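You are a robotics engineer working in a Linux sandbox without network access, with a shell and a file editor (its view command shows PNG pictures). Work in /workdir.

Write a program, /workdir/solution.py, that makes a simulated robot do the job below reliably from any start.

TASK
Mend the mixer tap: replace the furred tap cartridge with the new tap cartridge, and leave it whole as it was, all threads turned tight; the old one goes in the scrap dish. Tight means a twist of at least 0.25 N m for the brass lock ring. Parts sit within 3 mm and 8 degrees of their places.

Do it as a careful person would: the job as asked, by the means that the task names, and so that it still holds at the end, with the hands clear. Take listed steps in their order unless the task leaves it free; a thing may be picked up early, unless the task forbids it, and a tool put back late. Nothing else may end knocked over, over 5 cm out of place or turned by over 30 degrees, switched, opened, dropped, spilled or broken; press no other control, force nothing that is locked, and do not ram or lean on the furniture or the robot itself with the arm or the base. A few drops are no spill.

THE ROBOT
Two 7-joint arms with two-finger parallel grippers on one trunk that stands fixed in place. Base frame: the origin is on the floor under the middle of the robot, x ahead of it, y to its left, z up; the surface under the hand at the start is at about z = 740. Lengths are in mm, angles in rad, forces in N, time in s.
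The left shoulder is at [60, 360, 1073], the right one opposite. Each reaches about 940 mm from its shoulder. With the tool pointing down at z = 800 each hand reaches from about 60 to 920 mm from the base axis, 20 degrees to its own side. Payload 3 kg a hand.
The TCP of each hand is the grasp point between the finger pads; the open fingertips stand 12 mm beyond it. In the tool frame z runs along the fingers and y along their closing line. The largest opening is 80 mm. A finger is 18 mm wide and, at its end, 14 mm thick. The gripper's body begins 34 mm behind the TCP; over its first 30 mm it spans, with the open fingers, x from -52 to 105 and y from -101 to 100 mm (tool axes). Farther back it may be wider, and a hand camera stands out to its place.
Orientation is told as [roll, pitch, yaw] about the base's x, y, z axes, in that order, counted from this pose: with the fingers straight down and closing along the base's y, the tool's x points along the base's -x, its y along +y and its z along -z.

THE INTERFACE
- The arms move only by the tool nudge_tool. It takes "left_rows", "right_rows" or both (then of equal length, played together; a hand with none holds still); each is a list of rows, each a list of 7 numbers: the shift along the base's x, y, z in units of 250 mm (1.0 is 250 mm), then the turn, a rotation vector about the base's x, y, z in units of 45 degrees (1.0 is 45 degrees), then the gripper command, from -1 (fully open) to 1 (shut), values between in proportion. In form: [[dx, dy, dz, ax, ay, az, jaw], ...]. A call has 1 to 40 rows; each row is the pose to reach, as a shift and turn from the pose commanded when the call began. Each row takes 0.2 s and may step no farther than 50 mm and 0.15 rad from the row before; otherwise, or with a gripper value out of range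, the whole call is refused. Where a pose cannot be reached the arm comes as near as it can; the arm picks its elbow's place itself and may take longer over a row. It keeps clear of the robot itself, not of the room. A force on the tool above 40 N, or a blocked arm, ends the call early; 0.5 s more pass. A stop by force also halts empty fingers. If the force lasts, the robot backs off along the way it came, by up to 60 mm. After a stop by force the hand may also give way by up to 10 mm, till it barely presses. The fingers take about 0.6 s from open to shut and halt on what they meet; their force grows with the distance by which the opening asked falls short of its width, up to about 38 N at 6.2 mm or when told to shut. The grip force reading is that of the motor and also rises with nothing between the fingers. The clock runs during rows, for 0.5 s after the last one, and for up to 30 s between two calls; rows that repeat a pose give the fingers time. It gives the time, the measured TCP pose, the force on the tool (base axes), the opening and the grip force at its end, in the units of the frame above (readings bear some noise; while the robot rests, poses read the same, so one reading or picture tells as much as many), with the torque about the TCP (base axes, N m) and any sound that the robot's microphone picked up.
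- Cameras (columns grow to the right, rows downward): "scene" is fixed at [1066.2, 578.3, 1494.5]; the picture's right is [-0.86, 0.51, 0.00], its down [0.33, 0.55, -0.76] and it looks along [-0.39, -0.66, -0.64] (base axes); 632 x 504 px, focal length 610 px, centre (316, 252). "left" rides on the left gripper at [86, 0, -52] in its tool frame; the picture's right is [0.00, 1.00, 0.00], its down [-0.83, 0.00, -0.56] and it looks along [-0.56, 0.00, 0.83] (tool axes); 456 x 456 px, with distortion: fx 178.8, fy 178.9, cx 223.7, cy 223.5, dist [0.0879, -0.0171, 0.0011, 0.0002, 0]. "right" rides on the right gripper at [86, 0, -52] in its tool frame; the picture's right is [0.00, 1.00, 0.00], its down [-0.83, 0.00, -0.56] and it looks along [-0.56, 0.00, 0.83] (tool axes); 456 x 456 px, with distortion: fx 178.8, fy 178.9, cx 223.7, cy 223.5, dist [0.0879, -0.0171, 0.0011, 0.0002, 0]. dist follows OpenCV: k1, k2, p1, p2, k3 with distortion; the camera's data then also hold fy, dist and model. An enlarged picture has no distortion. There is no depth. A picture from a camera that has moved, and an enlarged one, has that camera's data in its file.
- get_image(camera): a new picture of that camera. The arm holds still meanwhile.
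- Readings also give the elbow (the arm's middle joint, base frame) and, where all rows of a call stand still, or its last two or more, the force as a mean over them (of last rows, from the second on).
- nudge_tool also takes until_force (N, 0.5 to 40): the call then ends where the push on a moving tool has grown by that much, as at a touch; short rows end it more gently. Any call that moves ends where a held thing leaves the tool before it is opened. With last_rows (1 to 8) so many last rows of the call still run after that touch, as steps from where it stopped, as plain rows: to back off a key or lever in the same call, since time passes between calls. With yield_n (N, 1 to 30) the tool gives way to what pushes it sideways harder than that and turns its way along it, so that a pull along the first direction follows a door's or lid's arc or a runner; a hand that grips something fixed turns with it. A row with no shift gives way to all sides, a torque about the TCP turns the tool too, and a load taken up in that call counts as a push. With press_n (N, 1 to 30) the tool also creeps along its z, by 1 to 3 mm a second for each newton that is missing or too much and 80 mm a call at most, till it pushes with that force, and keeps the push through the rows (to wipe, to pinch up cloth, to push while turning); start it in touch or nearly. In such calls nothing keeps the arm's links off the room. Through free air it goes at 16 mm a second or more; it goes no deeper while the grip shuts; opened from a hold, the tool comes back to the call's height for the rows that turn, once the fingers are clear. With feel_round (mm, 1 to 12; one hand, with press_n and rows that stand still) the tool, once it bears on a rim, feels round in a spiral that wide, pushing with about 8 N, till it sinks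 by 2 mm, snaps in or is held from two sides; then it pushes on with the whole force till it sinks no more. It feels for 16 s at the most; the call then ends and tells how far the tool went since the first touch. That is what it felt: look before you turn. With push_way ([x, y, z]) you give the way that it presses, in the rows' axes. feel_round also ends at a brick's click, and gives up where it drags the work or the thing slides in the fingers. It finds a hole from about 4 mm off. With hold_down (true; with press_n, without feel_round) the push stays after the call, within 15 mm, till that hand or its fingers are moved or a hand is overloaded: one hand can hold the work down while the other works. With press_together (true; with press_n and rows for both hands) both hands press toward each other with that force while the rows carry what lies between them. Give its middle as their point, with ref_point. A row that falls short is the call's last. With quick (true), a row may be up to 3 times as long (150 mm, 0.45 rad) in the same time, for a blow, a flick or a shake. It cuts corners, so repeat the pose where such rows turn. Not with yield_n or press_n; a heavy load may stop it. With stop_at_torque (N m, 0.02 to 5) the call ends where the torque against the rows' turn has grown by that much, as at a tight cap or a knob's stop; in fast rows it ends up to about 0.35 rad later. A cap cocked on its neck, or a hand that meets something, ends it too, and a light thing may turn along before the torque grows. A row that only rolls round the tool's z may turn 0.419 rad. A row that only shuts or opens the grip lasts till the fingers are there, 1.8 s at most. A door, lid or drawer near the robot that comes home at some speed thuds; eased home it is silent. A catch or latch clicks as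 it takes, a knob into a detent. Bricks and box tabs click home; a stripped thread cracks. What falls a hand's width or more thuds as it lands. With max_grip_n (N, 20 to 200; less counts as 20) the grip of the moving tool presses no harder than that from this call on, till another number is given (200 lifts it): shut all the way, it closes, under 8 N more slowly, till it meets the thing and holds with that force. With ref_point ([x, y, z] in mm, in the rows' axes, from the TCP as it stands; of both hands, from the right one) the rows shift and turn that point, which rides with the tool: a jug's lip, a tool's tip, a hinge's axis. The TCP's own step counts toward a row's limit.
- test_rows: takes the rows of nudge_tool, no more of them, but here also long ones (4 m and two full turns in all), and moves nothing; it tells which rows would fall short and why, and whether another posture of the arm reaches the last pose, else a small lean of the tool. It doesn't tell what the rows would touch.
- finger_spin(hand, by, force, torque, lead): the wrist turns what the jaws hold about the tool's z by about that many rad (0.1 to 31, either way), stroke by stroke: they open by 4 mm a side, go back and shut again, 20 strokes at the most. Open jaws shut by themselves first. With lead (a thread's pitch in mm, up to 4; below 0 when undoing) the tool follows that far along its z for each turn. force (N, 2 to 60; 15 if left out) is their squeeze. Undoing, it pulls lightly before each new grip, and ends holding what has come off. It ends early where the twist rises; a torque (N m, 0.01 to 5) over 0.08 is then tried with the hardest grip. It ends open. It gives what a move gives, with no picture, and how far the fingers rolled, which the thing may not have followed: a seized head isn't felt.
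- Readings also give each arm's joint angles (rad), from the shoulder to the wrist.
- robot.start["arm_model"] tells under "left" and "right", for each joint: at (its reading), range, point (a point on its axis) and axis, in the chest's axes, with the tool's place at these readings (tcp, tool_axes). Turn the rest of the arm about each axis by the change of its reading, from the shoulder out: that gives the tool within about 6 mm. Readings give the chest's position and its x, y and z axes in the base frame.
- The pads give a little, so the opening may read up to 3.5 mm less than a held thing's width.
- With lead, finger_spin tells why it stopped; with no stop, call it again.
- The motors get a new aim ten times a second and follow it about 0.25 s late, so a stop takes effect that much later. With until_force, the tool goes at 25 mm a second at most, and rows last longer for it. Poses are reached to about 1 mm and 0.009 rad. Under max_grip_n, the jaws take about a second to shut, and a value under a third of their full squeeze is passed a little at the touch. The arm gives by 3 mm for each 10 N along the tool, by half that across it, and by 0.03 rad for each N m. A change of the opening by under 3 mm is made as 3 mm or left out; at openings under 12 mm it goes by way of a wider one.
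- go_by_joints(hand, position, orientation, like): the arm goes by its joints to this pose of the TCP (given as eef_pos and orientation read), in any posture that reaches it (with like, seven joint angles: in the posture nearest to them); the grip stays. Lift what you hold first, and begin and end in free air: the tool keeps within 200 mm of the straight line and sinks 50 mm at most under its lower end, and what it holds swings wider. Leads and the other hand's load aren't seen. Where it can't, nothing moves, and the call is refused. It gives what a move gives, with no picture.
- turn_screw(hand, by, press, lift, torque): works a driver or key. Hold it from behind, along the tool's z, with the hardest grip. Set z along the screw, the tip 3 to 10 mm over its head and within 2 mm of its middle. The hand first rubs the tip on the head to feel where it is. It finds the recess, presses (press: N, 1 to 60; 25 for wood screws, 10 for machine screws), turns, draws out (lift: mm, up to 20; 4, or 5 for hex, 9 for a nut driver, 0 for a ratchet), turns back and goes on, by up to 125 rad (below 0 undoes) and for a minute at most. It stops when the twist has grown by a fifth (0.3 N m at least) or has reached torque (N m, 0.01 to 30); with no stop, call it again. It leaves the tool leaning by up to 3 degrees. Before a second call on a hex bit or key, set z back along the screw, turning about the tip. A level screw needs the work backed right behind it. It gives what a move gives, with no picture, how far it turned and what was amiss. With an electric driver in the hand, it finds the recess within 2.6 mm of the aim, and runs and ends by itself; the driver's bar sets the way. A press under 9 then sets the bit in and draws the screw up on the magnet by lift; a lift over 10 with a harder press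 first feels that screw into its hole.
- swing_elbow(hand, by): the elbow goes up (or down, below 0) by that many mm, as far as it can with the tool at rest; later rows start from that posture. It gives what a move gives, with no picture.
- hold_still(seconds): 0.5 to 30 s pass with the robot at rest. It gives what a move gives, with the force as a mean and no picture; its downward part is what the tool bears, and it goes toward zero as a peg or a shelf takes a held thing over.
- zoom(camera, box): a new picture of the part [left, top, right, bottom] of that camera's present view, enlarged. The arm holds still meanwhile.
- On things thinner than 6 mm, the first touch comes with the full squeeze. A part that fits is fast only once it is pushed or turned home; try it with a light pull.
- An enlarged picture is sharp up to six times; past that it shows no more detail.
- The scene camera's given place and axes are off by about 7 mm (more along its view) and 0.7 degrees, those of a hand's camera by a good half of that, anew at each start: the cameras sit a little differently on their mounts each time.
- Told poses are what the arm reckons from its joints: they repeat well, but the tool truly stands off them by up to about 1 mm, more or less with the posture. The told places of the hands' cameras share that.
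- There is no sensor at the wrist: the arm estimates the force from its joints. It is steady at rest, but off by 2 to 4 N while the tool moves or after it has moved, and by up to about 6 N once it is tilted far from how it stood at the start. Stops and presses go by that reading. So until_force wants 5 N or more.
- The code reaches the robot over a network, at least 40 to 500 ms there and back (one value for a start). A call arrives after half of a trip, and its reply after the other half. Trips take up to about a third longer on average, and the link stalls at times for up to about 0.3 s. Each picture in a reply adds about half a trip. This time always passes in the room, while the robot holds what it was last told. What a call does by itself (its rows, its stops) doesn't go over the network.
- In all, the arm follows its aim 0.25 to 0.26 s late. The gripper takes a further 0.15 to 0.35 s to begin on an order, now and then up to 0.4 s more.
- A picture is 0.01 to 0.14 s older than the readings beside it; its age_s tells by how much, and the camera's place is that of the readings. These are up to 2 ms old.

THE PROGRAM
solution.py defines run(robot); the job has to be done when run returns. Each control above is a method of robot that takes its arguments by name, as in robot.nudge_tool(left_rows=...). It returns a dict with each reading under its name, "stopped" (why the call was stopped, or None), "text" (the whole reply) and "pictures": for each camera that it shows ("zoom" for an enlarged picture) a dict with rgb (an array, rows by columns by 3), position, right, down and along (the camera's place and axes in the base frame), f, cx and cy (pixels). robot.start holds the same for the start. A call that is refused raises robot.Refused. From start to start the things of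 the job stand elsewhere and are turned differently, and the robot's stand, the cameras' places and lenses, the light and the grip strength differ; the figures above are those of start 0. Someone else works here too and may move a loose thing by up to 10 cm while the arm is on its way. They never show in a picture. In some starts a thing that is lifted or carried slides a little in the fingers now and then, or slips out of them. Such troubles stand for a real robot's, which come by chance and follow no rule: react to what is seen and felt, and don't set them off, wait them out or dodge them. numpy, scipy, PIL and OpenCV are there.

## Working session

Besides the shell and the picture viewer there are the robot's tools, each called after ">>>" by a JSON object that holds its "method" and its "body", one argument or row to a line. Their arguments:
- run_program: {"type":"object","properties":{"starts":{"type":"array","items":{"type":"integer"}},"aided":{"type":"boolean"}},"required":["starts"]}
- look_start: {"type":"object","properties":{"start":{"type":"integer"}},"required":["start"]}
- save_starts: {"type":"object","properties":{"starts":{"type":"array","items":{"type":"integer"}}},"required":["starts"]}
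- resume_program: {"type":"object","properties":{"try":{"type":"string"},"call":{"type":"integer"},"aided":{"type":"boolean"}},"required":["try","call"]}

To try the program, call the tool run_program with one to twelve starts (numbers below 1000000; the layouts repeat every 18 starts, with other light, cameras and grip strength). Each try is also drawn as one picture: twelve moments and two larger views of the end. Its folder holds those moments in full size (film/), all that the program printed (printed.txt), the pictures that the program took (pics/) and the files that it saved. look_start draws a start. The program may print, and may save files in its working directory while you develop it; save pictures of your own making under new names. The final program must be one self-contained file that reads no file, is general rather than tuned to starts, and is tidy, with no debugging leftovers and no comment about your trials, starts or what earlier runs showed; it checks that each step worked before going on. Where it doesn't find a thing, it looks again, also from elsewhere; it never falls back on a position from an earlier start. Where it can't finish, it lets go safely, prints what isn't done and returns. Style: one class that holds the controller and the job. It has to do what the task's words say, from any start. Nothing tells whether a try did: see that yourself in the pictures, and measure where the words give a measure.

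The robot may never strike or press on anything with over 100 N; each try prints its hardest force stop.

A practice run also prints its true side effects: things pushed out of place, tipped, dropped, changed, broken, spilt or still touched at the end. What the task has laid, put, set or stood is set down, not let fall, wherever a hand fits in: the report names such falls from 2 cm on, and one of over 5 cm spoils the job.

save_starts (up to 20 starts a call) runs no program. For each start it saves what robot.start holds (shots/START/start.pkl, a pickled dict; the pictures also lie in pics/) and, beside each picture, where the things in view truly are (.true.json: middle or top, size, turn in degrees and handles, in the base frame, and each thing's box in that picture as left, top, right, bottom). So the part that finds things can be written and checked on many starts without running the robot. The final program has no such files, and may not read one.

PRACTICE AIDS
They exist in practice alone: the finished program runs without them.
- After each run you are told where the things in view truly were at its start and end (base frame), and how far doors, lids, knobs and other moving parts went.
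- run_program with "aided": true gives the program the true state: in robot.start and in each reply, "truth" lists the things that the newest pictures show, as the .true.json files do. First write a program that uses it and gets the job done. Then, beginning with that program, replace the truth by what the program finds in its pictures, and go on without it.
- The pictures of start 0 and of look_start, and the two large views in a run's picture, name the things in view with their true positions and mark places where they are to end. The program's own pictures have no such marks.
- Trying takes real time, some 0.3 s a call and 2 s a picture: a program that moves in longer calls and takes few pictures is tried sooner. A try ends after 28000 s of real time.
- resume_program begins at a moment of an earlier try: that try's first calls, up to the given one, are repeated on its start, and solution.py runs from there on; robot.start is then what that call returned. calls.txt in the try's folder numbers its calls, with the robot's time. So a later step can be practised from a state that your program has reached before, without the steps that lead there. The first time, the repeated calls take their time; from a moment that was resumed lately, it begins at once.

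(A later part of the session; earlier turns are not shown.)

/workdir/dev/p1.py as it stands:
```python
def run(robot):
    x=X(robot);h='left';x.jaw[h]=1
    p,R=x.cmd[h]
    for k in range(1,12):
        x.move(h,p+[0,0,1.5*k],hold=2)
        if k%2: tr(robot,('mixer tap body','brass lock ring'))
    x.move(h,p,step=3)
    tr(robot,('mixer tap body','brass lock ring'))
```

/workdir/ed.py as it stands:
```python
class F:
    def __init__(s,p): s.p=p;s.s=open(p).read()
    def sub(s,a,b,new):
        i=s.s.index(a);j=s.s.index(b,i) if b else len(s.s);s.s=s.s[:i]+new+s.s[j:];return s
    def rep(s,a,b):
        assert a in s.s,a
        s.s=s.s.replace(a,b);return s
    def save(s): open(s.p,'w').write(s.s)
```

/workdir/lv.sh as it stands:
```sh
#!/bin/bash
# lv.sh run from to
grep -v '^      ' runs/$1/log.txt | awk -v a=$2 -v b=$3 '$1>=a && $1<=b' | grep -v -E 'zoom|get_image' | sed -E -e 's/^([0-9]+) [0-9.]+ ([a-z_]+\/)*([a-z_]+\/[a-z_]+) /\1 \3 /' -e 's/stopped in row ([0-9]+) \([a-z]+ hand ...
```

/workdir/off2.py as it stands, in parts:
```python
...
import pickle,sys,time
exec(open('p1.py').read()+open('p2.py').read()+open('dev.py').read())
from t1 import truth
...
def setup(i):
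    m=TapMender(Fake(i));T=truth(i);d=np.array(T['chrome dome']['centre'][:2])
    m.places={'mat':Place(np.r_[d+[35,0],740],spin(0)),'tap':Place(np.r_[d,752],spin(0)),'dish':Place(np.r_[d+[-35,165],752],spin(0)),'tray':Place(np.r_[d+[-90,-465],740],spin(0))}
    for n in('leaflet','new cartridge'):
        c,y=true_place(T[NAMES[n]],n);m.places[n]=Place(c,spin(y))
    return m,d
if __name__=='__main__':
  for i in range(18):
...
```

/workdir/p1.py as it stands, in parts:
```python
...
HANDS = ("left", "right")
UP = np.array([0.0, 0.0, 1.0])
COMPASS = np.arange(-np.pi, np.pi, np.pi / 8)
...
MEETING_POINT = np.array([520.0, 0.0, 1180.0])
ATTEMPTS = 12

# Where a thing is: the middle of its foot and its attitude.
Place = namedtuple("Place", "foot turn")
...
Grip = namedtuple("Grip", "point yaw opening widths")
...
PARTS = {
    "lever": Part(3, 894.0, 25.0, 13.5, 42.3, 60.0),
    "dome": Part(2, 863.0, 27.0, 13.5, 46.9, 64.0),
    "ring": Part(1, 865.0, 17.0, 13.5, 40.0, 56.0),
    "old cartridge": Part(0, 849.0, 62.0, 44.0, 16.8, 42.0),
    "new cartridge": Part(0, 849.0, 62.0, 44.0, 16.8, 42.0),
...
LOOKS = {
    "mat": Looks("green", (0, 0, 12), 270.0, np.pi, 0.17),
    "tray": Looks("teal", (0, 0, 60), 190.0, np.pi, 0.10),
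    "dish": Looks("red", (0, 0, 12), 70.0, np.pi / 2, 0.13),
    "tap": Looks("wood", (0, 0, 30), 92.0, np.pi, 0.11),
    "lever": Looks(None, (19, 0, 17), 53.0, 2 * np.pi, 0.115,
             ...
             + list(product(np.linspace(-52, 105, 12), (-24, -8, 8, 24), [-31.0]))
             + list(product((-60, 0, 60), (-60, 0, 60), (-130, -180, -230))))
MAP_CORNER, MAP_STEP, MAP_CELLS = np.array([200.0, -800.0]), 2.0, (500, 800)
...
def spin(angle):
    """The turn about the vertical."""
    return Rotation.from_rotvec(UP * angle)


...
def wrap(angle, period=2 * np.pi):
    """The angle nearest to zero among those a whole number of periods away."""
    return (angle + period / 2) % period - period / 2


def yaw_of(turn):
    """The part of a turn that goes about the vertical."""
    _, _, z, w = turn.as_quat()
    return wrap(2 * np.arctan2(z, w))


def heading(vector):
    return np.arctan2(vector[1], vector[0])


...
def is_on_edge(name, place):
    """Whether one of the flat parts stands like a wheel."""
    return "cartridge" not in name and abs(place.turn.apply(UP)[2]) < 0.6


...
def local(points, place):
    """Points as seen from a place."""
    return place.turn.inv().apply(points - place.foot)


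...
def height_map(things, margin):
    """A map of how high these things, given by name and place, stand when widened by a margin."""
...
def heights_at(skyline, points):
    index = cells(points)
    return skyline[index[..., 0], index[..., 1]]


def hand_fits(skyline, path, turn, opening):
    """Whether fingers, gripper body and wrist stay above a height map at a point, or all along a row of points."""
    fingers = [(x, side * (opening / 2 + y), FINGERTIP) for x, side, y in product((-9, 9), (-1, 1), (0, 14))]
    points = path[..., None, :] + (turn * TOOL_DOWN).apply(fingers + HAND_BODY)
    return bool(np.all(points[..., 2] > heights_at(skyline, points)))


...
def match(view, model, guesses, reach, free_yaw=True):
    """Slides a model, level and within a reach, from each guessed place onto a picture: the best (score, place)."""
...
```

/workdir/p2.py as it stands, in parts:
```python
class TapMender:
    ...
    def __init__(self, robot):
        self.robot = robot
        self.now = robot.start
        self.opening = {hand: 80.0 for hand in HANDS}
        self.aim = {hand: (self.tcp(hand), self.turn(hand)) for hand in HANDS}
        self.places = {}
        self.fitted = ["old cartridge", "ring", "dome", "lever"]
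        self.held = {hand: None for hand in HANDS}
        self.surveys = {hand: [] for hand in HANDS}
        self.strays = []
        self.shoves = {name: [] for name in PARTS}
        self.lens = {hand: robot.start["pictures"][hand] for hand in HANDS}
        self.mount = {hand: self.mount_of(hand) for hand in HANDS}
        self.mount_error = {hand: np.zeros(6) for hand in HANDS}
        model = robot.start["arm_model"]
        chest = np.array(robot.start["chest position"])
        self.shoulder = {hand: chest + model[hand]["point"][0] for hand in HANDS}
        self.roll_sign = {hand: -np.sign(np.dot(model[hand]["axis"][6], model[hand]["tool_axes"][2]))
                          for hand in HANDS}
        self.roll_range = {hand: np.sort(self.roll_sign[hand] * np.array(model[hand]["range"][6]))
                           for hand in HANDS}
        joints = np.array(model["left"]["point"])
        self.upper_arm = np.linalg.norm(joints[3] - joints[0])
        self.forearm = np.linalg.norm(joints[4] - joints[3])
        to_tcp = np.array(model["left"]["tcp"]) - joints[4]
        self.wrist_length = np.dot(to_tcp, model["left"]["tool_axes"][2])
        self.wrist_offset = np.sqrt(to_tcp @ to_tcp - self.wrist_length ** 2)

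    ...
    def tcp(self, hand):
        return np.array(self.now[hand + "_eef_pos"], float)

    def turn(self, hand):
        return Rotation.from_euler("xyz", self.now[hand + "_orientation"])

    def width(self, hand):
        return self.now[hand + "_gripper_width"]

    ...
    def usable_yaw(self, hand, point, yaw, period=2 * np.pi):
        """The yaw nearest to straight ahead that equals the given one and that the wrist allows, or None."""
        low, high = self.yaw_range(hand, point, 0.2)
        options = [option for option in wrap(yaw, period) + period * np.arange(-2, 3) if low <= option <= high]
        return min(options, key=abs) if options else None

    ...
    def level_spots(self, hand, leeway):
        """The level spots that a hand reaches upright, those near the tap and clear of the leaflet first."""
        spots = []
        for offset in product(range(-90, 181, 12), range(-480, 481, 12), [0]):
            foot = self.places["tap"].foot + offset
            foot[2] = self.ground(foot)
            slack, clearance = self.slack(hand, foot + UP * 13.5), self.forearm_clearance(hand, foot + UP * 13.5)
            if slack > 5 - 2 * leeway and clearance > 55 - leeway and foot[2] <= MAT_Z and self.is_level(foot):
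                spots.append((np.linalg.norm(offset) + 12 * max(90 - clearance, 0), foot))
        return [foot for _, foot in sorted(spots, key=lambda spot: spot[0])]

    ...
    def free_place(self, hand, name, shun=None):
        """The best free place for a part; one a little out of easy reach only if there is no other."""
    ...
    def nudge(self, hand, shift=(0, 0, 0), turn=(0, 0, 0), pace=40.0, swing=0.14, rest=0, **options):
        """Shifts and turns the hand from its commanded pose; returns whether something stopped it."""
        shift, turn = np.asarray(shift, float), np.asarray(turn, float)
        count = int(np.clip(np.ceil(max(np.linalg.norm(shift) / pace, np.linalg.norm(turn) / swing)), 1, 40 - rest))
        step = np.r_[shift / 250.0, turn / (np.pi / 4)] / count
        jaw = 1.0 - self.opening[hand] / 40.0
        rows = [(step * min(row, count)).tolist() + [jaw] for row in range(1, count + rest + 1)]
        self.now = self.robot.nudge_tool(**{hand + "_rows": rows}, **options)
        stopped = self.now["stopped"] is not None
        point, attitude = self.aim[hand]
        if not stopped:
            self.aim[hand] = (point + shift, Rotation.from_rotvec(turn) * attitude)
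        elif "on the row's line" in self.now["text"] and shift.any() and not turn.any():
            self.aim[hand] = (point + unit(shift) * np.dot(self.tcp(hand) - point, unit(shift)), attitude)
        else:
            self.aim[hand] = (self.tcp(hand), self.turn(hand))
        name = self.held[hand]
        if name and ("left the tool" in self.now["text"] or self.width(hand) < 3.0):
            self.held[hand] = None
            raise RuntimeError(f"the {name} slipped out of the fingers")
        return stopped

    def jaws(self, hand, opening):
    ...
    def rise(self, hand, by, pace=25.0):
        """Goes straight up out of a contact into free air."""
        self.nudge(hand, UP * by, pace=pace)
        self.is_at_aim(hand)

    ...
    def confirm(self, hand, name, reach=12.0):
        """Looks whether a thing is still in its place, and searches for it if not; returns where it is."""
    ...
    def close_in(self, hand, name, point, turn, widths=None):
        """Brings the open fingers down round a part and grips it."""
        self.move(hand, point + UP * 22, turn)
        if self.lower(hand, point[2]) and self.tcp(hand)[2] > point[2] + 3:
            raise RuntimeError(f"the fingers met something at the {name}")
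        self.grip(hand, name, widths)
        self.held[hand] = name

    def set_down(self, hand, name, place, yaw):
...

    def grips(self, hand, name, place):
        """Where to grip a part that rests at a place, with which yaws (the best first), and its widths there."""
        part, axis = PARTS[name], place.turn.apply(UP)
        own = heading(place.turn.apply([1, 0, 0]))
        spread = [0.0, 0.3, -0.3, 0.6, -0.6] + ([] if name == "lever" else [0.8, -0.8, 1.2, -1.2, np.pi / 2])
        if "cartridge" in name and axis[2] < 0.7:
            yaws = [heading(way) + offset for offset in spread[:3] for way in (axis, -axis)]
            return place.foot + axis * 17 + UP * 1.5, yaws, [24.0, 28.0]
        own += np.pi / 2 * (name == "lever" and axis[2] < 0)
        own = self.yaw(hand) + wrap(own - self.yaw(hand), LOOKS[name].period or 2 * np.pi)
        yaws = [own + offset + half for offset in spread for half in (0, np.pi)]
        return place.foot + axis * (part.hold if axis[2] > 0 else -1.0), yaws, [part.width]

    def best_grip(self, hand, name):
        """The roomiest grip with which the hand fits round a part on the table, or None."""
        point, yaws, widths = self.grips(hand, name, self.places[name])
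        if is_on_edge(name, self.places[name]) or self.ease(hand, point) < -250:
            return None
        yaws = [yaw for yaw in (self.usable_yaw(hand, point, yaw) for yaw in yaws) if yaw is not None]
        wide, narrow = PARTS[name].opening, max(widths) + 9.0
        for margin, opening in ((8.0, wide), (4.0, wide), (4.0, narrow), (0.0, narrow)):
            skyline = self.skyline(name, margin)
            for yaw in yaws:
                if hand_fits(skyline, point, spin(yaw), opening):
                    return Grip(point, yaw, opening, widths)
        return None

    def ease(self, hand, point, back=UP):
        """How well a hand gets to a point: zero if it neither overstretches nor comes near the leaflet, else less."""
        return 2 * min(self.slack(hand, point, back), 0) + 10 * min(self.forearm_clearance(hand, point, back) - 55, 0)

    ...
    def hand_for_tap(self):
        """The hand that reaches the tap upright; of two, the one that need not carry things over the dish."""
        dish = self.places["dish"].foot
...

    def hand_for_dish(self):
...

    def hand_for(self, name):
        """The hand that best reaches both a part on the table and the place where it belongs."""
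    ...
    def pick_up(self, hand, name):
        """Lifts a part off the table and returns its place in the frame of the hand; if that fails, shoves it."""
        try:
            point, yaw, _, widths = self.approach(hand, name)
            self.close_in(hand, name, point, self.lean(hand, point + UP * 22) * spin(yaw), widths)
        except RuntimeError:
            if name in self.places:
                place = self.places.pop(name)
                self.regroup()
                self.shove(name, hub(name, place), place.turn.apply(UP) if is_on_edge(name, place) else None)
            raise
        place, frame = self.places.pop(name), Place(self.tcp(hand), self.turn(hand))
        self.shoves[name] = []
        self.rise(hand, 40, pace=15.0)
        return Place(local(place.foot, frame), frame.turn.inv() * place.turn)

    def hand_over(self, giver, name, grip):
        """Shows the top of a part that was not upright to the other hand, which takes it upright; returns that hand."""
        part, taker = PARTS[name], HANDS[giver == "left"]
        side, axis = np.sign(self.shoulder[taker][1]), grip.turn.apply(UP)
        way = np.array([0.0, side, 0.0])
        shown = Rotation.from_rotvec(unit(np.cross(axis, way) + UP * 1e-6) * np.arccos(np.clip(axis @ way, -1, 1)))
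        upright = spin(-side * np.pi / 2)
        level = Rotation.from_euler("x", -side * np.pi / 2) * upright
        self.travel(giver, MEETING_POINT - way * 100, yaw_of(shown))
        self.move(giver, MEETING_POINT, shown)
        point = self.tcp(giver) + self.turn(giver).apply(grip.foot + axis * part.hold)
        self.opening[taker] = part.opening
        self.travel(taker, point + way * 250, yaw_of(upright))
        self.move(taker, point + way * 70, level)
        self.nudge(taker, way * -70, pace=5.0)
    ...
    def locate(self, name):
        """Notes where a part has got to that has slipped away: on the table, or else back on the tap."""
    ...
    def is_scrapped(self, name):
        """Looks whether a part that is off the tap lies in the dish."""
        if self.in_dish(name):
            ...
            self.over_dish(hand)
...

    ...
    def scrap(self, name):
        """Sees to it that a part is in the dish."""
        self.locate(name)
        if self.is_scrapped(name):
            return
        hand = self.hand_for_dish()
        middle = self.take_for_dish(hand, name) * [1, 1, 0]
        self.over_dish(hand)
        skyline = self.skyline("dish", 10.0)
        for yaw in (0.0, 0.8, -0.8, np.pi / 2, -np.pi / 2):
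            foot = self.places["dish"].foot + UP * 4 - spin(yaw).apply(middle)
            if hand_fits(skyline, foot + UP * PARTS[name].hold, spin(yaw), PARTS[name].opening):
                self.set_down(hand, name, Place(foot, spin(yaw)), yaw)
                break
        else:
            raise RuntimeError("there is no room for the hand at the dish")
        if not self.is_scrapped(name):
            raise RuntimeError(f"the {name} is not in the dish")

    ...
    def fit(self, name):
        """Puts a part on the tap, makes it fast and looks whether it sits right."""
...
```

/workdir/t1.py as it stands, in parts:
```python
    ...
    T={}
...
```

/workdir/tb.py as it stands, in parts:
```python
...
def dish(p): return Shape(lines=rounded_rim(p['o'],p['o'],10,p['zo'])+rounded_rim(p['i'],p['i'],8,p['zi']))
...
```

View /workdir/tmp/a.png

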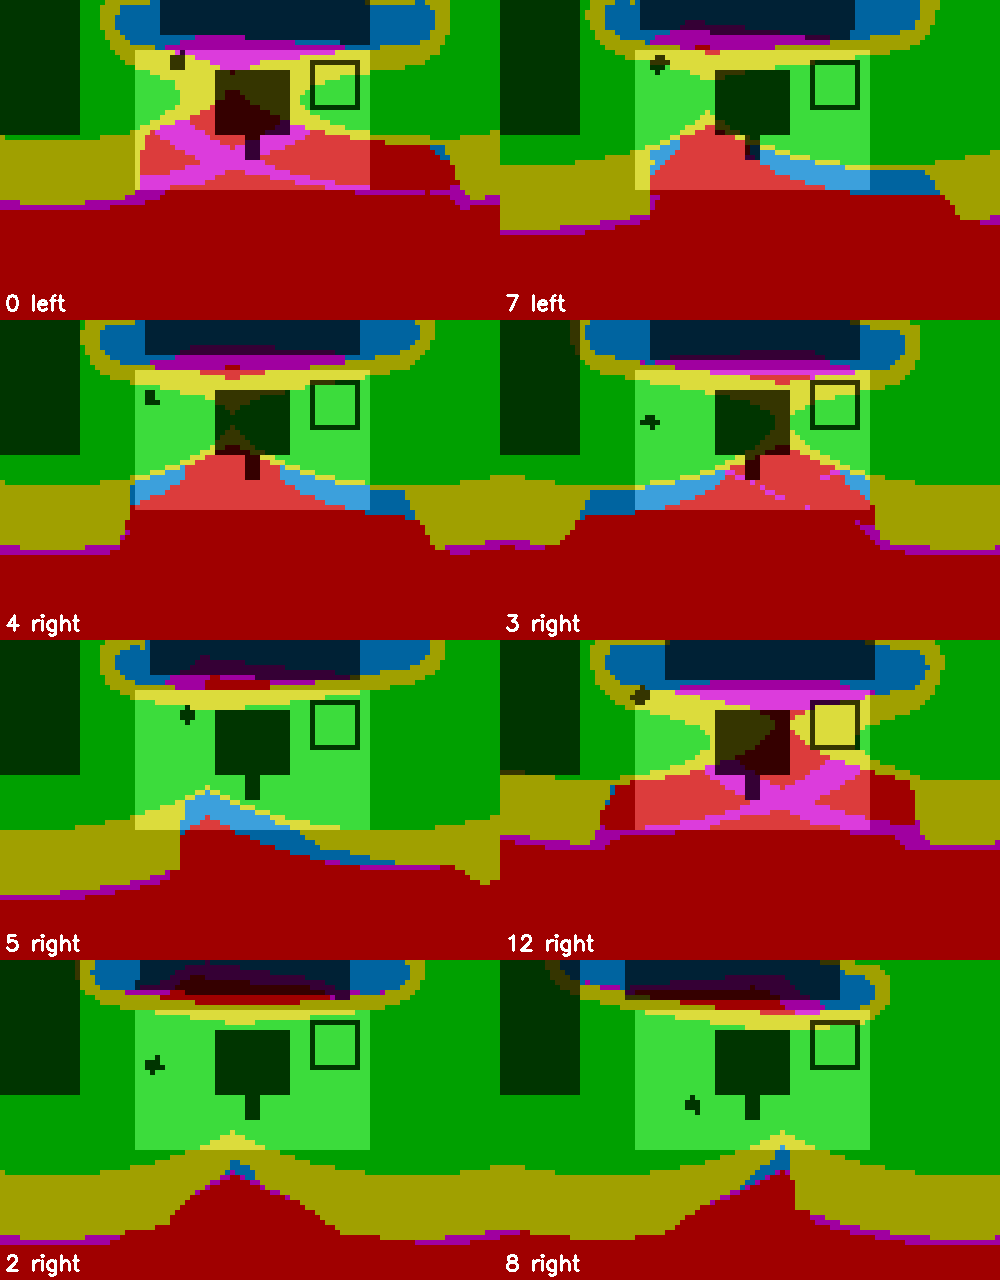

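```bash
cd /workdir && python3 - <<'EOF'
import re,ast
call=0;last=None
for l in open('runs/040_start511/log.txt'):
    m=re.match(r'(\d+) ',l)
    if m: call=int(m[1])
    if call<178 or call>300: continue
    if l.startswith('       [('):
        for x in ast.literal_eval(l.strip()):
            if x[0]=='brass l' and x!=last: print(call,x);last=x
    elif 'NOTE' in l and 'ring' in l: print(l.strip()[:150])
EOF
./lv.sh 040_start511 217 256 200 | grep -v NOTE | head -40
```

```text
178 ('brass l', [801.0, 199.0, 760.0], -43.0, 0)
184 ('brass l', [852.0, 150.0, 760.0], -41.0, 0)
184 NOTE recognise ring 0.08 [808.  179.7 772.3] yaw -178.4 up 0.0 err [-44.   29.7] 0.0
189 NOTE recognise ring 0.38 [850.8 150.8 752. ] yaw 4.5 up 1.0 err [-1.2  0.8] 0.0
205 ('brass l', [844.0, 176.0, 772.0], 32.0, 90)
206 NOTE recognise ring 0.25 [848.  169.4 772.3] yaw 122.8 up 0.0 err [ 4.  -6.6] 0.0
222 ('brass l', [860.0, 154.0, 760.0], -15.0, 0)
223 NOTE recognise ring 0.36 [858.5 155.1 752. ] yaw 3.2 up 1.0 err [-1.5  1.1] 0.0
232 NOTE recognise ring 0.18 [778.4 321.3 772.3] yaw -90.6 up 0.0 err [-81.6 167.3] 0.0 (old truth)
235 NOTE recognise ring 0.04 [804.1 309.  772.3] yaw 179.6 up 0.0 err [-55.9 155. ] 0.0
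238 NOTE recognise ring 0.37 [860.  153.1 752. ] yaw 6.7 up 1.0 err [-0.  -0.9] 0.0
239 NOTE recognise ring 0.04 [713.7 226.8 776.3] yaw 179.5 up 0.0 err [-146.3   72.8] 0.0 (old truth)
242 NOTE recognise ring 0.06 [676.7 233.3 776.3] yaw -2.6 up 0.0 err [-183.3   79.3] 0.0 (old truth)
243 NOTE recognise ring 0.16 [ 665.5 -140.3  772.3] yaw 90.1 up 0.0 err [-194.5 -294.3] 0.0 (old truth)
251 NOTE height ring 0.09 lift -1.5 turned 0.0 9 8 8 7 8 8 9 7 7 7 7 6 7 7 6 6 true -113.0 -15.0 (old truth)
262 NOTE recognise ring 0.37 [858.7 155.2 752. ] yaw 3.2 up 1.0 err [-1.3  1.2] 0.0
273 NOTE recognise ring 0.04 [782.8 336.2 772.3] yaw -91.5 up 0.0 err [-77.2 182.2] 0.0
277 NOTE recognise ring 0.04 [713.6 226.1 776.3] yaw 177.5 up 0.0 err [-146.4   72.1] 0.0 (old truth)
280 NOTE recognise ring 0.06 [676.7 233.4 776.3] yaw -2.4 up 0.0 err [-183.3   79.4] 0.0 (old truth)
281 NOTE recognise ring 0.16 [ 638.  -139.9  772.3] yaw 89.7 up 0.0 err [-222.  -293.9] 0.0 (old truth)
289 NOTE height ring 0.09 lift -1.5 turned 0.0 9 8 7 7 7 8 8 7 7 7 7 6 7 7 6 5 true -113.0 -15.0 (old truth)
300 NOTE recognise ring 0.39 [858.7 155.2 752. ] yaw 5.4 up 1.0 err [-1.3  1.2] 0.0
217 regroup/rise l 1 [0.0,0.0,21.7] 0.0  -> [839.8,176.4,963.8] [0.003,0.002,-2.356] F [1.0,0.4,-0.4] Tz 0.15 w 40.0 g 0.0 el 1121.0 
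218 regroup/rise r 1 [0.0,0.0,0.0] 0.0  -> [459.7,-467.4,1109.8] [0.005,0.0,-0.009] F [0.2,-0.1,0.7] Tz 0.14 w 42.9 g 0.0 el 1389.8 
219 go/move l 4 [-34.3,7.9,116.2] -0.0  -> [807.7,183.0,1081.1] [0.007,0.004,-2.356] F [1.7,0.5,-0.5] Tz 0.03 w 40.0 g 0.0 el 1218.1 
220 go/move l 1 [-2.2,1.3,-1.1] 0.0  -> [805.7,184.7,1079.5] [0.005,0.002,-2.356] F [2.2,0.7,-0.4] Tz 0.08 w 40.0 g 0.1 el 1225.7 
221 go/move l 17 [-141.2,-64.5,0.0] 2.36  -> [664.1,120.5,1079.4] [0.004,-0.002,0.004] F [1.6,0.0,-1.2] Tz 0.15 w 40.0 g 0.0 el 1347.9 
224 regroup/rise l 1 [0.0,0.0,0.0] 0.0  -> [664.1,120.5,1079.5] [0.004,-0.002,-0.002] F [1.7,-0.3,-1.6] Tz 0.14 w 40.0 g 0.1 el 1347.9 
225 regroup/rise r 1 [0.0,0.0,0.0] 0.0  -> [459.7,-467.4,1109.8] [0.005,0.0,-0.009] F [0.7,-0.4,-0.4] Tz 0.1 w 42.9 g 0.0 el 1389.8 
226 regroup/rise l 1 [0.0,0.0,0.0] 0.0  -> [664.1,120.5,1079.5] [0.004,-0.002,-0.002] F [1.6,-0.4,-1.6] Tz 0.14 w 40.0 g 0.1 el 1347.9 
227 regroup/rise r 1 [0.0,0.0,0.0] 0.0  -> [459.7,-467.4,1109.8] [0.005,0.0,-0.009] F [0.7,-0.4,-0.5] Tz 0.11 w 42.9 g 0.1 el 1389.8 
228 go/move l 1 [0.0,0.0,0.0] -0.0  -> [664.1,120.5,1079.5] [0.004,-0.002,-0.002] F [1.7,-0.4,-1.5] Tz 0.16 w 40.0 g 0.0 el 1347.9 
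230 go/move l 6 [0.0,210.0,0.0] 0.0  -> [663.7,329.9,1079.6] [0.002,-0.002,-0.003] F [0.4,-0.5,-2.1] Tz 0.11 w 40.0 g 0.1 el 1371.1 
233 go/move l 7 [-204.4,138.2,30.0] 0.0  -> [459.8,468.3,1109.1] [0.004,-0.002,-0.002] F [0.6,-0.8,-0.5] Tz 0.01 w 40.0 g 0.0 el 1384.9 
236 go/move r 15 [205.0,528.6,-30.0] 0.0  -> [664.7,61.2,1080.7] [0.004,0.002,-0.009] F [0.0,0.6,0.3] Tz 0.13 w 42.9 g 0.1 el 1275.2 
240 go/move r 6 [0.0,-210.0,0.0] 0.0  -> [664.9,-148.9,1079.6] [0.009,0.0,-0.007] F [0.8,0.7,0.0] Tz 0.08 w 42.9 g 0.1 el 1354.8 
244 go/move r 10 [-205.0,-318.6,30.0] 0.0  -> [461.2,-467.1,1110.0] [0.005,0.002,-0.009] F [0.3,-0.7,-1.0] Tz 0.04 w 42.9 g 0.1 el 1391.2 
246 go/move l 14 [132.5,-188.3,-15.2] -1.84  -> [593.0,279.8,1094.7] [-0.002,0.0,-1.845] F [0.8,0.4,0.2] Tz 0.0 w 55.9 g 0.0 el 1392.2 
247 go/move l 14 [132.3,-188.5,-14.8] -1.84  -> [724.2,91.8,1079.6] [0.005,-0.005,2.599] F [0.6,0.8,-0.1] Tz 0.17 w 55.9 g 0.1 el 1295.0 
248 go/move l 3 [0.0,0.0,-115.0] 0.0  -> [724.9,91.8,965.1] [0.004,0.0,2.602] F [-0.1,-0.7,0.7] Tz 0.08 w 55.9 g 0.0 el 1278.0 
252 close_in/move l 2 [-1.5,-0.4,-64.5] 0.0  -> [723.1,90.8,901.1] [0.004,0.002,2.601] F [0.3,-1.6,-0.7] Tz -0.07 w 55.9 g 0.0 el 1258.0 
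253 close_in/lower l 8 [-0.0,-0.0,-22.0] 0.0 {'until_force': 6.0} -> [723.2,90.7,877.6] [0.004,0.0,2.601] F [-0.2,0.0,1.6] Tz 0.0 w 55.9 g 0.1 el 1249.0 
254 grip/jaws l 1 [0.0,0.0,0.0] 0.0  -> [723.0,90.2,878.1] [0.004,0.002,2.602] F [-1.0,-2.9,1.5] Tz -0.02 w 32.9 g 30.2 el 1249.0 
255 let_go/jaws l 1 [0.0,0.0,0.0] 0.0  -> [723.3,90.9,878.1] [0.004,0.002,2.602] F [-0.3,-0.6,0.8] Tz 0.01 w 48.8 g 0.1 el 1249.0 
256 regroup/rise l 4 [0.0,0.0,86.9] 0.0  -> [722.9,91.6,964.6] [0.002,0.0,2.602] F [1.3,-0.7,-1.4] Tz 0.08 w 48.8 g 0.0 el 1279.1 
```

```bash
cd /workdir && cat > e46.py <<'EOF'
from ed import F
f=F('p2.py')
f.rep('''        """The level spots that a hand reaches upright, those near the tap and clear of the leaflet first."""
        spots = []
        for offset in product(range(-90, 181, 12), range(-480, 481, 12), [0]):
            foot = self.places["tap"].foot + offset
''','''        """The level spots that a hand reaches upright, those near the tap and well within reach first."""
        spots, tap = [], self.places["tap"].foot
        grid = tap + np.array(list(product(range(-120, 281, 24), range(-576, 577, 24), [13.5])))
        beyond = grid[[max(self.ease(either, point) for either in HANDS) < LEAST_EASE for point in grid]]
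        for offset in product(range(-90, 181, 12), range(-480, 481, 12), [0]):
            foot = tap + offset
''')
f.rep('''                spots.append((np.linalg.norm(offset) + 12 * max(90 - clearance, 0), foot))
''','''                risk = np.maximum(110 - np.linalg.norm(beyond - foot, axis=1), 0).sum()
                spots.append((np.linalg.norm(offset) + 12 * max(90 - clearance, 0) + risk, foot))
''')
f.rep('self.ease(hand, point) < -250:','self.ease(hand, point) < LEAST_EASE:')
f.save()
f=F('p1.py')
f.rep('ATTEMPTS = 12\n','ATTEMPTS, LEAST_EASE = 12, -250.0\n')
f.save()
EOF
python3 e46.py && time python3 off8.py
```

```text
0 left [[-18.0, 408.0], [-90.0, 432.0], [42.0, 456.0]]
7 left [[18.0, 276.0], [-42.0, 336.0], [18.0, 396.0]]
4 right [[78.0, -300.0], [6.0, -144.0], [78.0, -192.0]]
3 right [[66.0, -144.0], [54.0, -276.0], [-54.0, -300.0]]
5 right [[6.0, -192.0], [-6.0, -276.0], [78.0, -276.0]]
12 right [[-6.0, -168.0], [-6.0, -300.0], [-18.0, -108.0]]
2 right [[90.0, -120.0], [138.0, -192.0], [-54.0, -276.0]]
8 right [[-18.0, -156.0], [138.0, -180.0], [-6.0, -276.0]]
real	0m31.104s
user	0m31.018s
sys	0m0.116s
```

View /workdir/tmp/a.png

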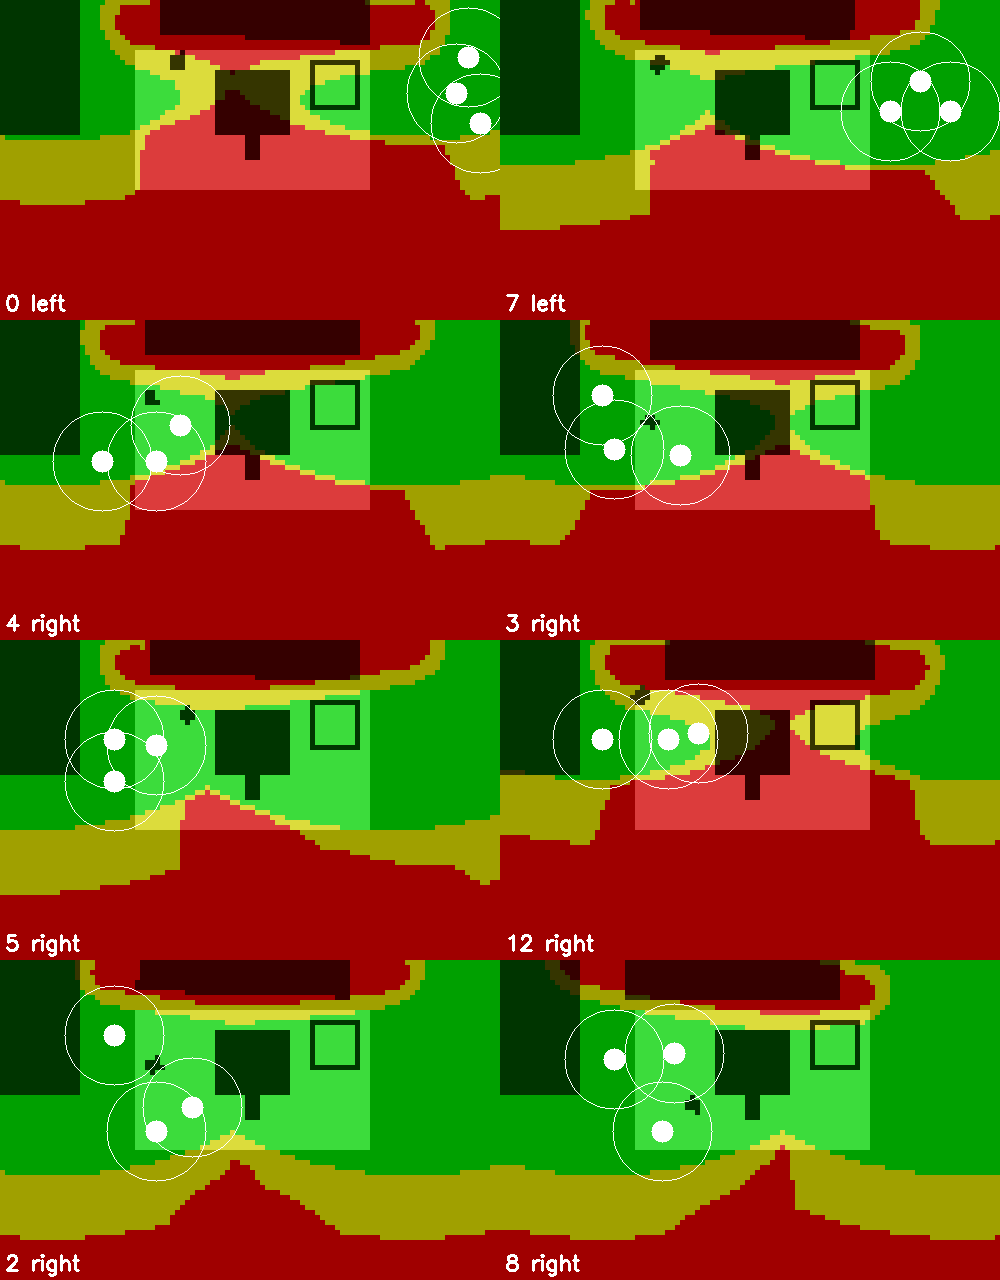

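```bash
cd /workdir && nproc && cat > off10.py <<'EOF'
import sys,re
src=open('off2.py').read().replace("open('p2.py').read()","open('p2.py').read().replace('0) + risk, foot','0) + W*risk, foot')").split("if __name__")[0]
exec(src)
from multiprocessing import Pool
def job(a):
    global W
    i,W=a
    m,d=setup(i);hand=m.hand_for_tap();out=[];R=[]
    for n in('lever','dome','ring'):
        m.fitted.remove(n)
        p=m.places[n]=m.free_place(hand,n);q=p.foot[:2]-d;out.append(q.round().astype(int).tolist())
        pts=[p.foot+UP*13+spin(a).apply([r,0,0]) for a in COMPASS for r in(55,75,95)]
        sk=height_map({k:v for k,v in m.places.items() if k in('tap','leaflet','tray','dish')},22)
        pts=[x for x in pts if heights_at(sk,x)<753]
        R.append(round(100*np.mean([max(m.ease(h,x) for h in HANDS)<-250 for x in pts])))
    return out,R
Ws=(0,0.25,0.5,1)
with Pool(4) as P: res=P.map(job,[(i,w) for i in range(18) for w in Ws])
for i in range(18): print(i,[r[1] for r in res[i*4:i*4+4]],res[i*4+1][0],res[i*4+2][0])
print([np.mean([res[i*4+k][1] for i in range(18)]).round(1) for k in range(4)])
EOF
python3 off10.py
```

```text
2
0 [[0, 4, 2], [0, 4, 2], [0, 4, 2], [0, 4, 2]] [[-18, 408], [-90, 432], [42, 456]] [[-18, 408], [-90, 432], [42, 456]]
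1 [[2, 2, 16], [2, 2, 0], [2, 2, 0], [2, 2, 0]] [[-6, 420], [-78, 432], [-6, 480]] [[-6, 420], [-78, 432], [-6, 480]]
2 [[0, 0, 0], [0, 0, 0], [0, 0, 0], [0, 0, 3]] [[90, -120], [138, -192], [-54, -132]] [[90, -120], [138, -192], [-54, -132]]
3 [[30, 7, 10], [30, 7, 10], [30, 7, 10], [30, 7, 10]] [[66, -144], [54, -276], [-54, -300]] [[66, -144], [54, -276], [-54, -300]]
4 [[17, 0, 10], [10, 0, 10], [10, 0, 8], [8, 6, 33]] [[18, -156], [6, -276], [78, -288]] [[18, -156], [6, -276], [78, -300]]
5 [[17, 0, 0], [0, 22, 0], [0, 0, 0], [0, 0, 0]] [[6, -192], [78, -132], [-6, -276]] [[6, -192], [-6, -276], [78, -276]]
6 [[2, 2, 0], [0, 2, 4], [0, 2, 4], [0, 2, 0]] [[-18, 384], [-90, 420], [42, 432]] [[-18, 384], [-90, 420], [42, 432]]
7 [[44, 0, 56], [0, 44, 0], [0, 0, 0], [0, 0, 0]] [[18, 276], [90, 168], [-42, 336]] [[18, 276], [-42, 336], [18, 396]]
8 [[0, 0, 0], [0, 0, 0], [0, 0, 0], [0, 0, 0]] [[-30, -144], [138, -180], [30, -192]] [[-18, -156], [138, -180], [-6, -276]]
9 [[14, 10, 0], [14, 6, 0], [14, 6, 0], [14, 0, 0]] [[78, -300], [18, -192], [-6, -300]] [[78, -300], [18, -192], [-6, -300]]
10 [[27, 0, 25], [18, 0, 25], [16, 0, 25], [16, 0, 25]] [[78, -288], [-6, -288], [-90, -300]] [[78, -300], [-6, -288], [-90, -300]]
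11 [[0, 28, 2], [0, 28, 2], [0, 28, 2], [0, 0, 0]] [[90, -276], [66, -132], [150, -288]] [[90, -276], [66, -132], [150, -288]]
12 [[18, 3, 19], [9, 3, 19], [9, 3, 22], [9, 3, 22]] [[-6, -168], [6, -300], [-6, -108]] [[-6, -168], [-6, -300], [-18, -108]]
13 [[0, 0, 0], [0, 0, 0], [0, 0, 0], [0, 0, 0]] [[42, -144], [-30, -180], [-6, -276]] [[42, -144], [-30, -180], [-6, -276]]
14 [[18, 0, 0], [0, 0, 24], [0, 0, 24], [0, 0, 27]] [[-6, -168], [-6, -276], [54, -108]] [[-6, -168], [-6, -276], [54, -108]]
15 [[0, 0, 0], [0, 0, 0], [0, 0, 0], [0, 0, 0]] [[18, -144], [138, -96], [138, -180]] [[18, -144], [138, -96], [138, -180]]
16 [[0, 29, 0], [0, 0, 27], [0, 0, 7], [0, 0, 7]] [[-6, -144], [66, -276], [102, -192]] [[-6, -144], [66, -276], [126, -288]]
17 [[2, 2, 6], [2, 2, 0], [2, 2, 0], [2, 2, 0]] [[-6, 312], [-78, 348], [6, 372]] [[-6, 312], [-78, 348], [6, 372]]
[np.float64(7.9), np.float64(6.1), np.float64(4.5), np.float64(4.4)]
```

```bash
cd /workdir && cat > e47.py <<'EOF'
from ed import F
f=F('p2.py')
f.rep('''np.maximum(110 - np.linalg.norm(beyond - foot, axis=1), 0).sum()
''','''np.maximum(110 - np.linalg.norm(beyond - foot, axis=1), 0).sum() / 2
''')
f.rep('self.tcp(hand)[2] > point[2] + 3:','self.tcp(hand)[2] > point[2] + 5.5:')
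f.sub('    def grips(self','    def ease(self','''    def grips(self, hand, name, place):
        """Yields the ways to grip a part at a place, the best first, as (point, yaws, opening, widths there)."""
        part, axis = PARTS[name], place.turn.apply(UP)
        spread = [0.0, 0.3, -0.3, 0.6, -0.6] + ([] if name == "lever" else [0.8, -0.8, 1.2, -1.2, np.pi / 2])
        if "cartridge" in name and axis[2] < 0.7:
            along = [heading(way) + offset for offset in spread[:3] for way in (axis, -axis)]
            across = [heading(axis) + np.pi / 2, heading(axis) - np.pi / 2]
            yield place.foot + axis * 17 + UP * 1.5, along, part.opening, [24.0, 28.0]
            yield place.foot + axis * part.height / 2 + UP * 1.5, across, 76.0, [57.0, 61.0]
        else:
            own = heading(place.turn.apply([1, 0, 0])) + np.pi / 2 * (name == "lever" and axis[2] < 0)
            own = self.yaw(hand) + wrap(own - self.yaw(hand), LOOKS[name].period or 2 * np.pi)
            yaws = [own + offset + half for offset in spread for half in (0, np.pi)]
            yield place.foot + axis * (part.hold if axis[2] > 0 else -1.0), yaws, part.opening, [part.width]

    def best_grip(self, hand, name):
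        """The roomiest grip with which the hand fits round a part on the table, or None."""
        for point, yaws, wide, widths in self.grips(hand, name, self.places[name]):
            if is_on_edge(name, self.places[name]) or self.ease(hand, point) < LEAST_EASE:
                continue
            yaws = [yaw for yaw in (self.usable_yaw(hand, point, yaw) for yaw in yaws) if yaw is not None]
            narrow = max(widths) + 9.0
            for margin, opening in ((8.0, wide), (4.0, wide), (4.0, narrow), (0.0, narrow)):
                skyline = self.skyline(name, margin)
                for yaw in yaws:
                    if hand_fits(skyline, point, spin(yaw), opening):
                        return Grip(point, yaw, opening, widths)
        return None

''')
f.rep('''        self.rise(hand, 40, pace=15.0)
        return Place(local(place.foot, frame), frame.turn.inv() * place.turn)
''','''        self.rise(hand, 40, pace=15.0)
        grip = Place(local(place.foot, frame), frame.turn.inv() * place.turn)
        if abs(grip.turn.apply(UP)[1]) > 0.8:
            self.lay_in_the_open(hand, name)
            raise RuntimeError(f"the {name} could only be taken by its ends, and has been laid in the open")
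        return grip

    def lay_in_the_open(self, hand, name):
        """Lays a cartridge that is held by its ends where the fingers can come at it from its sides."""
        near, wide = height_map(self.places, 8.0), height_map(self.places, 45.0)
        for foot, yaw in product(self.level_spots(hand, 10.0), (0.0, np.pi / 2, -np.pi / 2)):
            if (heights_at(wide, foot) <= foot[2] + 1 and self.usable_yaw(hand, foot, yaw) is not None
                    and all(hand_fits(near, foot + UP * 14, spin(yaw + side), 80.0) for side in (0, np.pi / 2))):
                self.set_down(hand, name, Place(foot, spin(yaw)), self.usable_yaw(hand, foot, yaw))
                self.confirm(hand, name, 20.0)
                return
''')
f.save()
EOF
python3 e47.py && cat ed.py && for r in 503 517; do cat runs/040_start$r/printed.txt | cut -c1-500; grep -n "furred" runs/040_start$r/log.txt | tail -1 | grep -o "('furred[^)]*)\|('scrap[^)]*)"; done
```

```text
class F:
    def __init__(s,p): s.p=p;s.s=open(p).read()
    def sub(s,a,b,new):
        i=s.s.index(a);j=s.s.index(b,i) if b else len(s.s);s.s=s.s[:i]+new+s.s[j:];return s
    def rep(s,a,b):
        assert a in s.s,a
        s.s=s.s.replace(a,b);return s
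    def save(s): open(s.p,'w').write(s.s)
DROP oldC 144|oldC slipped 145|DROP lever 265|lever slipped 266|The tap is mended.

time 570.5 calls 308
('furred ', [738.0, 205.0, 787.0], 89.0, 0)
('scrap d', [739.0, 205.0, 763.0], 90.0, 0)
DROP oldC 152|oldC slipped 153|DROP ring 204|ring slipped 205|lever nogrip 307|The tap is mended.

time 615.9 calls 352
('furred ', [670.0, 124.0, 774.0], 57.0, 78)
('scrap d', [639.0, 155.0, 763.0], 90.0, 0)
```

```bash
cd /workdir && cat > e48.py <<'EOF'
from ed import F
f=F('p2.py')
f.rep('''        self.strays = []
        self.shoves = {name''','''        self.strays = []
        self.fallen = set()
        self.shoves = {name''')
f.rep('''            self.held[hand] = None
            raise RuntimeError(f"the {name} slipped out of the fingers")
''','''            self.held[hand] = None
            self.fallen.add(name)
            raise RuntimeError(f"the {name} slipped out of the fingers")
''')
f.rep('''        """Sees to it that a part is in the dish."""
        self.locate(name)
        if self.is_scrapped(name):
            return
        hand = self.hand_for_dish()
''','''        """Sees to it that a part is in the dish; if it fell in, it is taken up and set down where the fingers fit."""
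        self.locate(name)
        hand = self.hand_for_dish()
        if self.is_scrapped(name) and not (name in self.fallen and self.best_grip(hand, name)):
            return
        self.fallen.discard(name)
''')
f.save()
f=F('p1.py')
f.rep('''             + list(product((-60, 0, 60), (-60, 0, 60), (-130, -180, -230))))''','''             + list(product([-65], (-45, -15, 15, 45), [-70.0]))
             + list(product((-60, 0, 60), (-60, 0, 60), (-130, -180, -230))))''')
f.save()
EOF
python3 e48.py && cat > off11.py <<'EOF'
from off2 import *
for i in range(18):
    m,d=setup(i);h=m.hand_for('new cartridge');g=m.best_grip(h,'new cartridge');p=m.places['new cartridge']
    print(i,h,(p.foot[:2]-d).round(),g and (round(g.yaw,2),g.opening,round(wrap(g.yaw-yaw_of(p.turn),np.pi),2)),end=' | ')
    hand=m.hand_for_tap();out=[]
    for n in('lever','dome','ring'):
        m.fitted.remove(n);p=m.places[n]=m.free_place(hand,n);out.append((p.foot[:2]-d).round().astype(int).tolist())
    print(out,[m.best_grip(hand,n) is not None for n in('lever','dome','ring')])
EOF
python3 off11.py; cat lab.py; cat mklab.sh mk.sh; for r in 501 508; do grep -o "('new tap[^)]*)\|('furred[^)]*)" runs/040_start$r/log.txt | uniq | tail -4; done
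```

```text
0 right [ -84. -148.] (np.float64(2.49), 42.0, np.float64(0.8)) | [[-18, 408], [-90, 432], [42, 456]] [True, True, True]
1 right [ -86. -144.] (np.float64(0.6), 42.0, np.float64(-0.6)) | [[-6, 420], [-78, 432], [-6, 480]] [True, True, True]
2 right [   5. -196.] (np.float64(0.52), 42.0, np.float64(0.0)) | [[90, -120], [138, -192], [-54, -132]] [True, True, True]
3 right [  -2. -203.] (np.float64(-0.75), 42.0, np.float64(0.0)) | [[66, -144], [54, -276], [-54, -300]] [True, True, True]
4 right [ -49. -204.] (np.float64(-1.55), 42.0, np.float64(-0.0)) | [[18, -156], [6, -276], [78, -300]] [True, True, True]
5 right [ -56. -132.] (np.float64(0.77), 42.0, np.float64(-0.0)) | [[6, -192], [-6, -276], [78, -276]] [True, True, True]
6 right [ -26. -204.] (np.float64(-0.94), 42.0, np.float64(0.0)) | [[-18, 384], [-90, 420], [42, 432]] [True, True, True]
7 right [ -76. -187.] (np.float64(0.82), 42.0, np.float64(0.0)) | [[18, 276], [-42, 336], [18, 396]] [True, True, True]
8 right [  84. -117.] (np.float64(2.33), 42.0, np.float64(-0.6)) | [[-18, -156], [138, -180], [-6, -276]] [True, True, True]
9 right [  25. -111.] (np.float64(1.16), 42.0, np.float64(0.6)) | [[78, -300], [18, -192], [-6, -300]] [True, True, True]
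10 right [  -9. -158.] (np.float64(0.91), 42.0, np.float64(0.0)) | [[78, -300], [-6, -288], [-90, -300]] [True, True, True]
11 right [  14. -191.] (np.float64(-1.26), 42.0, np.float64(0.0)) | [[90, -276], [66, -132], [150, -288]] [True, True, True]
12 right [ -91. -222.] (np.float64(0.2), 42.0, np.float64(-0.6)) | [[-6, -168], [-6, -300], [-18, -108]] [False, True, True]
13 right [ -99. -122.] (np.float64(2.86), 42.0, np.float64(0.8)) | [[42, -144], [-30, -180], [-6, -276]] [True, True, True]
14 right [ -71. -109.] (np.float64(3.23), 42.0, np.float64(0.0)) | [[-6, -168], [-6, -276], [54, -108]] [True, True, True]
15 right [-100. -195.] (np.float64(2.34), 42.0, np.float64(0.0)) | [[18, -144], [138, -108], [138, -180]] [True, True, True]
16 right [ -66. -284.] (np.float64(-1.52), 42.0, np.float64(0.3)) | [[-6, -144], [66, -276], [126, -288]] [True, True, True]
17 right [  13. -179.] (np.float64(-0.33), 42.0, np.float64(0.0)) | [[-6, 312], [-78, 348], [6, 372]] [True, True, True]


class Lab(Dev):
    def true(s,name):
        t=s.robot.truth.get(NAMES[name]);return f"{np.int32(t['centre']-s.on_axis(0)).tolist()}t{t['tilt']}"
    def note(s,*a):
        import io,contextlib
        with contextlib.redirect_stdout(io.StringIO()): super().note(*a)
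    def persist(s,step,*names):
        s.mish=[]
        for attempt in range(9):
            try:
                if attempt: s.regroup()
                step(*names);return True
            except Exception as e:
                if type(e)!=RuntimeError: traceback.print_exc(file=s.robot.log);s.mish.append('EXC')
                s.mish.append(('' if 'cannot be gripped' in str(e) else str(e).replace('the ','').replace(names[0] if names else '','').replace('cannot be ','no').strip()[:12])+str(s.robot.n));print(s.robot.n,'MISHAP',e,file=s.robot.log)
        return False
    def drop(s,name,rng):
        s.take_off(name);hand,_=s.fetch(name);a=s.tcp(hand);b=s.on_axis(CARRY_Z)
        s.travel(hand,np.r_[a[:2],CARRY_Z],s.yaw(hand));a=s.tcp(hand)
        k=rng.random()*0.55
        if rng.random()<0.5: s.travel(hand,b,0.0);a,b=b,a;k+=0.25
        s.robot.drop=(k,PARTS[name].width,name)
        try: s.go(hand,b,0.0)
        except RuntimeError: pass
        s.robot.drop=None
    def recover(s,name):
        s.take_off(name);s.park(s.fetch(name)[0])
    def shove(s,name,middle,axis=None):
        s.mish.append('S' if axis is None else 'T');print(s.robot.n,'SHOVE',name,np.int32(middle-s.on_axis(0)),s.true(name),file=s.robot.log)
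        ok=super().shove(name,middle,axis);s.mish[-1]+='' if ok else '!';return ok
    def shots(s,name):
        for hand in HANDS:
            s.take_turn(hand)
            for point,_,_ in s.surveys[hand]:
                s.travel(hand,point,0.0);s.look(hand);s.robot.meta[-1]['tag']='post '+name
                t=s.robot.fresh.get(NAMES[name])
                if t:
                    s.look(hand,np.array(t['centre']),1.2*LOOKS[name].radius+25);m=s.robot.meta[-1];m['tag']='true '+name;m['fix']=s.mount_error[hand].tolist()
    def mend(s):
        rng=np.random.default_rng(int(s.robot.start['pictures']['scene']['rgb'].sum())+SEED)
        s.persist(s.get_bearings)
        for name in ('lever','dome','ring'): s.persist(s.take_off,name)
        s.persist(s.scrap,'old cartridge')
        alive=list(PARTS);out=[]
        for i in range(NDROP):
            if not alive: break
            name=alive[rng.choice(len(alive),p=(w:=np.array([0.5 if 'cart' in a else 1.3 if a=='lever' else 1 for a in alive]))/w.sum())]
            if not s.persist(s.drop,name,rng): out.append(f'{name} nodrop {s.mish}');alive.remove(name);continue
            n=s.robot.n;s.regroup();hand=min(HANDS,key=s.is_withdrawn);s.travel(hand,s.surveys[hand][0][0],0.0);s.look(hand);tr=s.true(name)
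            print(n,'LAB',name,tr,file=s.robot.log)
            ok=s.persist(s.recover,name);out.append(f"{n} {name[:5]} {tr} {'ok' if ok else 'FAIL'} {' '.join(s.mish)}")
            if not ok:
                alive.remove(name);s.persist(s.finish);s.persist(s.shots,name)
                if name in s.fitted: s.fitted.remove(name)
                t=s.robot.truth.get(NAMES[name])
                if t['centre'][2]>700: break
            elif 'old cartridge' in alive: s.persist(s.scrap,'old cartridge')
        print('\n'+' | '.join(out))
NDROP=6
Dev=Lab
#!/bin/bash
cat p1.py p2.py dev.py lab.py > solution.py && python3 -m py_compile solution.py && python3 -m pyflakes solution.py 2>/dev/null; true
#!/bin/bash
cat p1.py p2.py dev.py > solution.py && python3 -m py_compile solution.py && python3 -m pyflakes solution.py 2>/dev/null; true
('new tap', [584.0, -94.0, 764.0], -84.0, 90)
('new tap', [585.0, -106.0, 764.0], -85.0, 90)
('furred ', [588.0, 156.0, 787.0], 90.0, 0)
('new tap', [585.0, -106.0, 764.0], -85.0, 90)
('new tap', [650.0, -278.0, 752.0], 90.0, 90)
('new tap', [669.0, -280.0, 752.0], 89.0, 90)
('new tap', [619.0, -267.0, 752.0], 90.0, 90)
('new tap', [664.0, -267.0, 752.0], 90.0, 90)
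```

```bash
cd /workdir && cat > endlab.py <<'EOF'


DROPS={'old cartridge':1,'new cartridge':1}
class EndLab(Dev):
    laid=()
    def grips(s,hand,name,place):
        g=list(super().grips(hand,name,place))
        return g[::-1] if name not in s.laid else g
    def lay_in_the_open(s,hand,name):
        print('END w',s.width(hand),s.robot.n,end=' | ');s.laid+=(name,);super().lay_in_the_open(hand,name)
Dev=EndLab
EOF
cat p1.py p2.py dev.py endlab.py > solution.py && python3 -m py_compile solution.py
```

```text
(no output)
```

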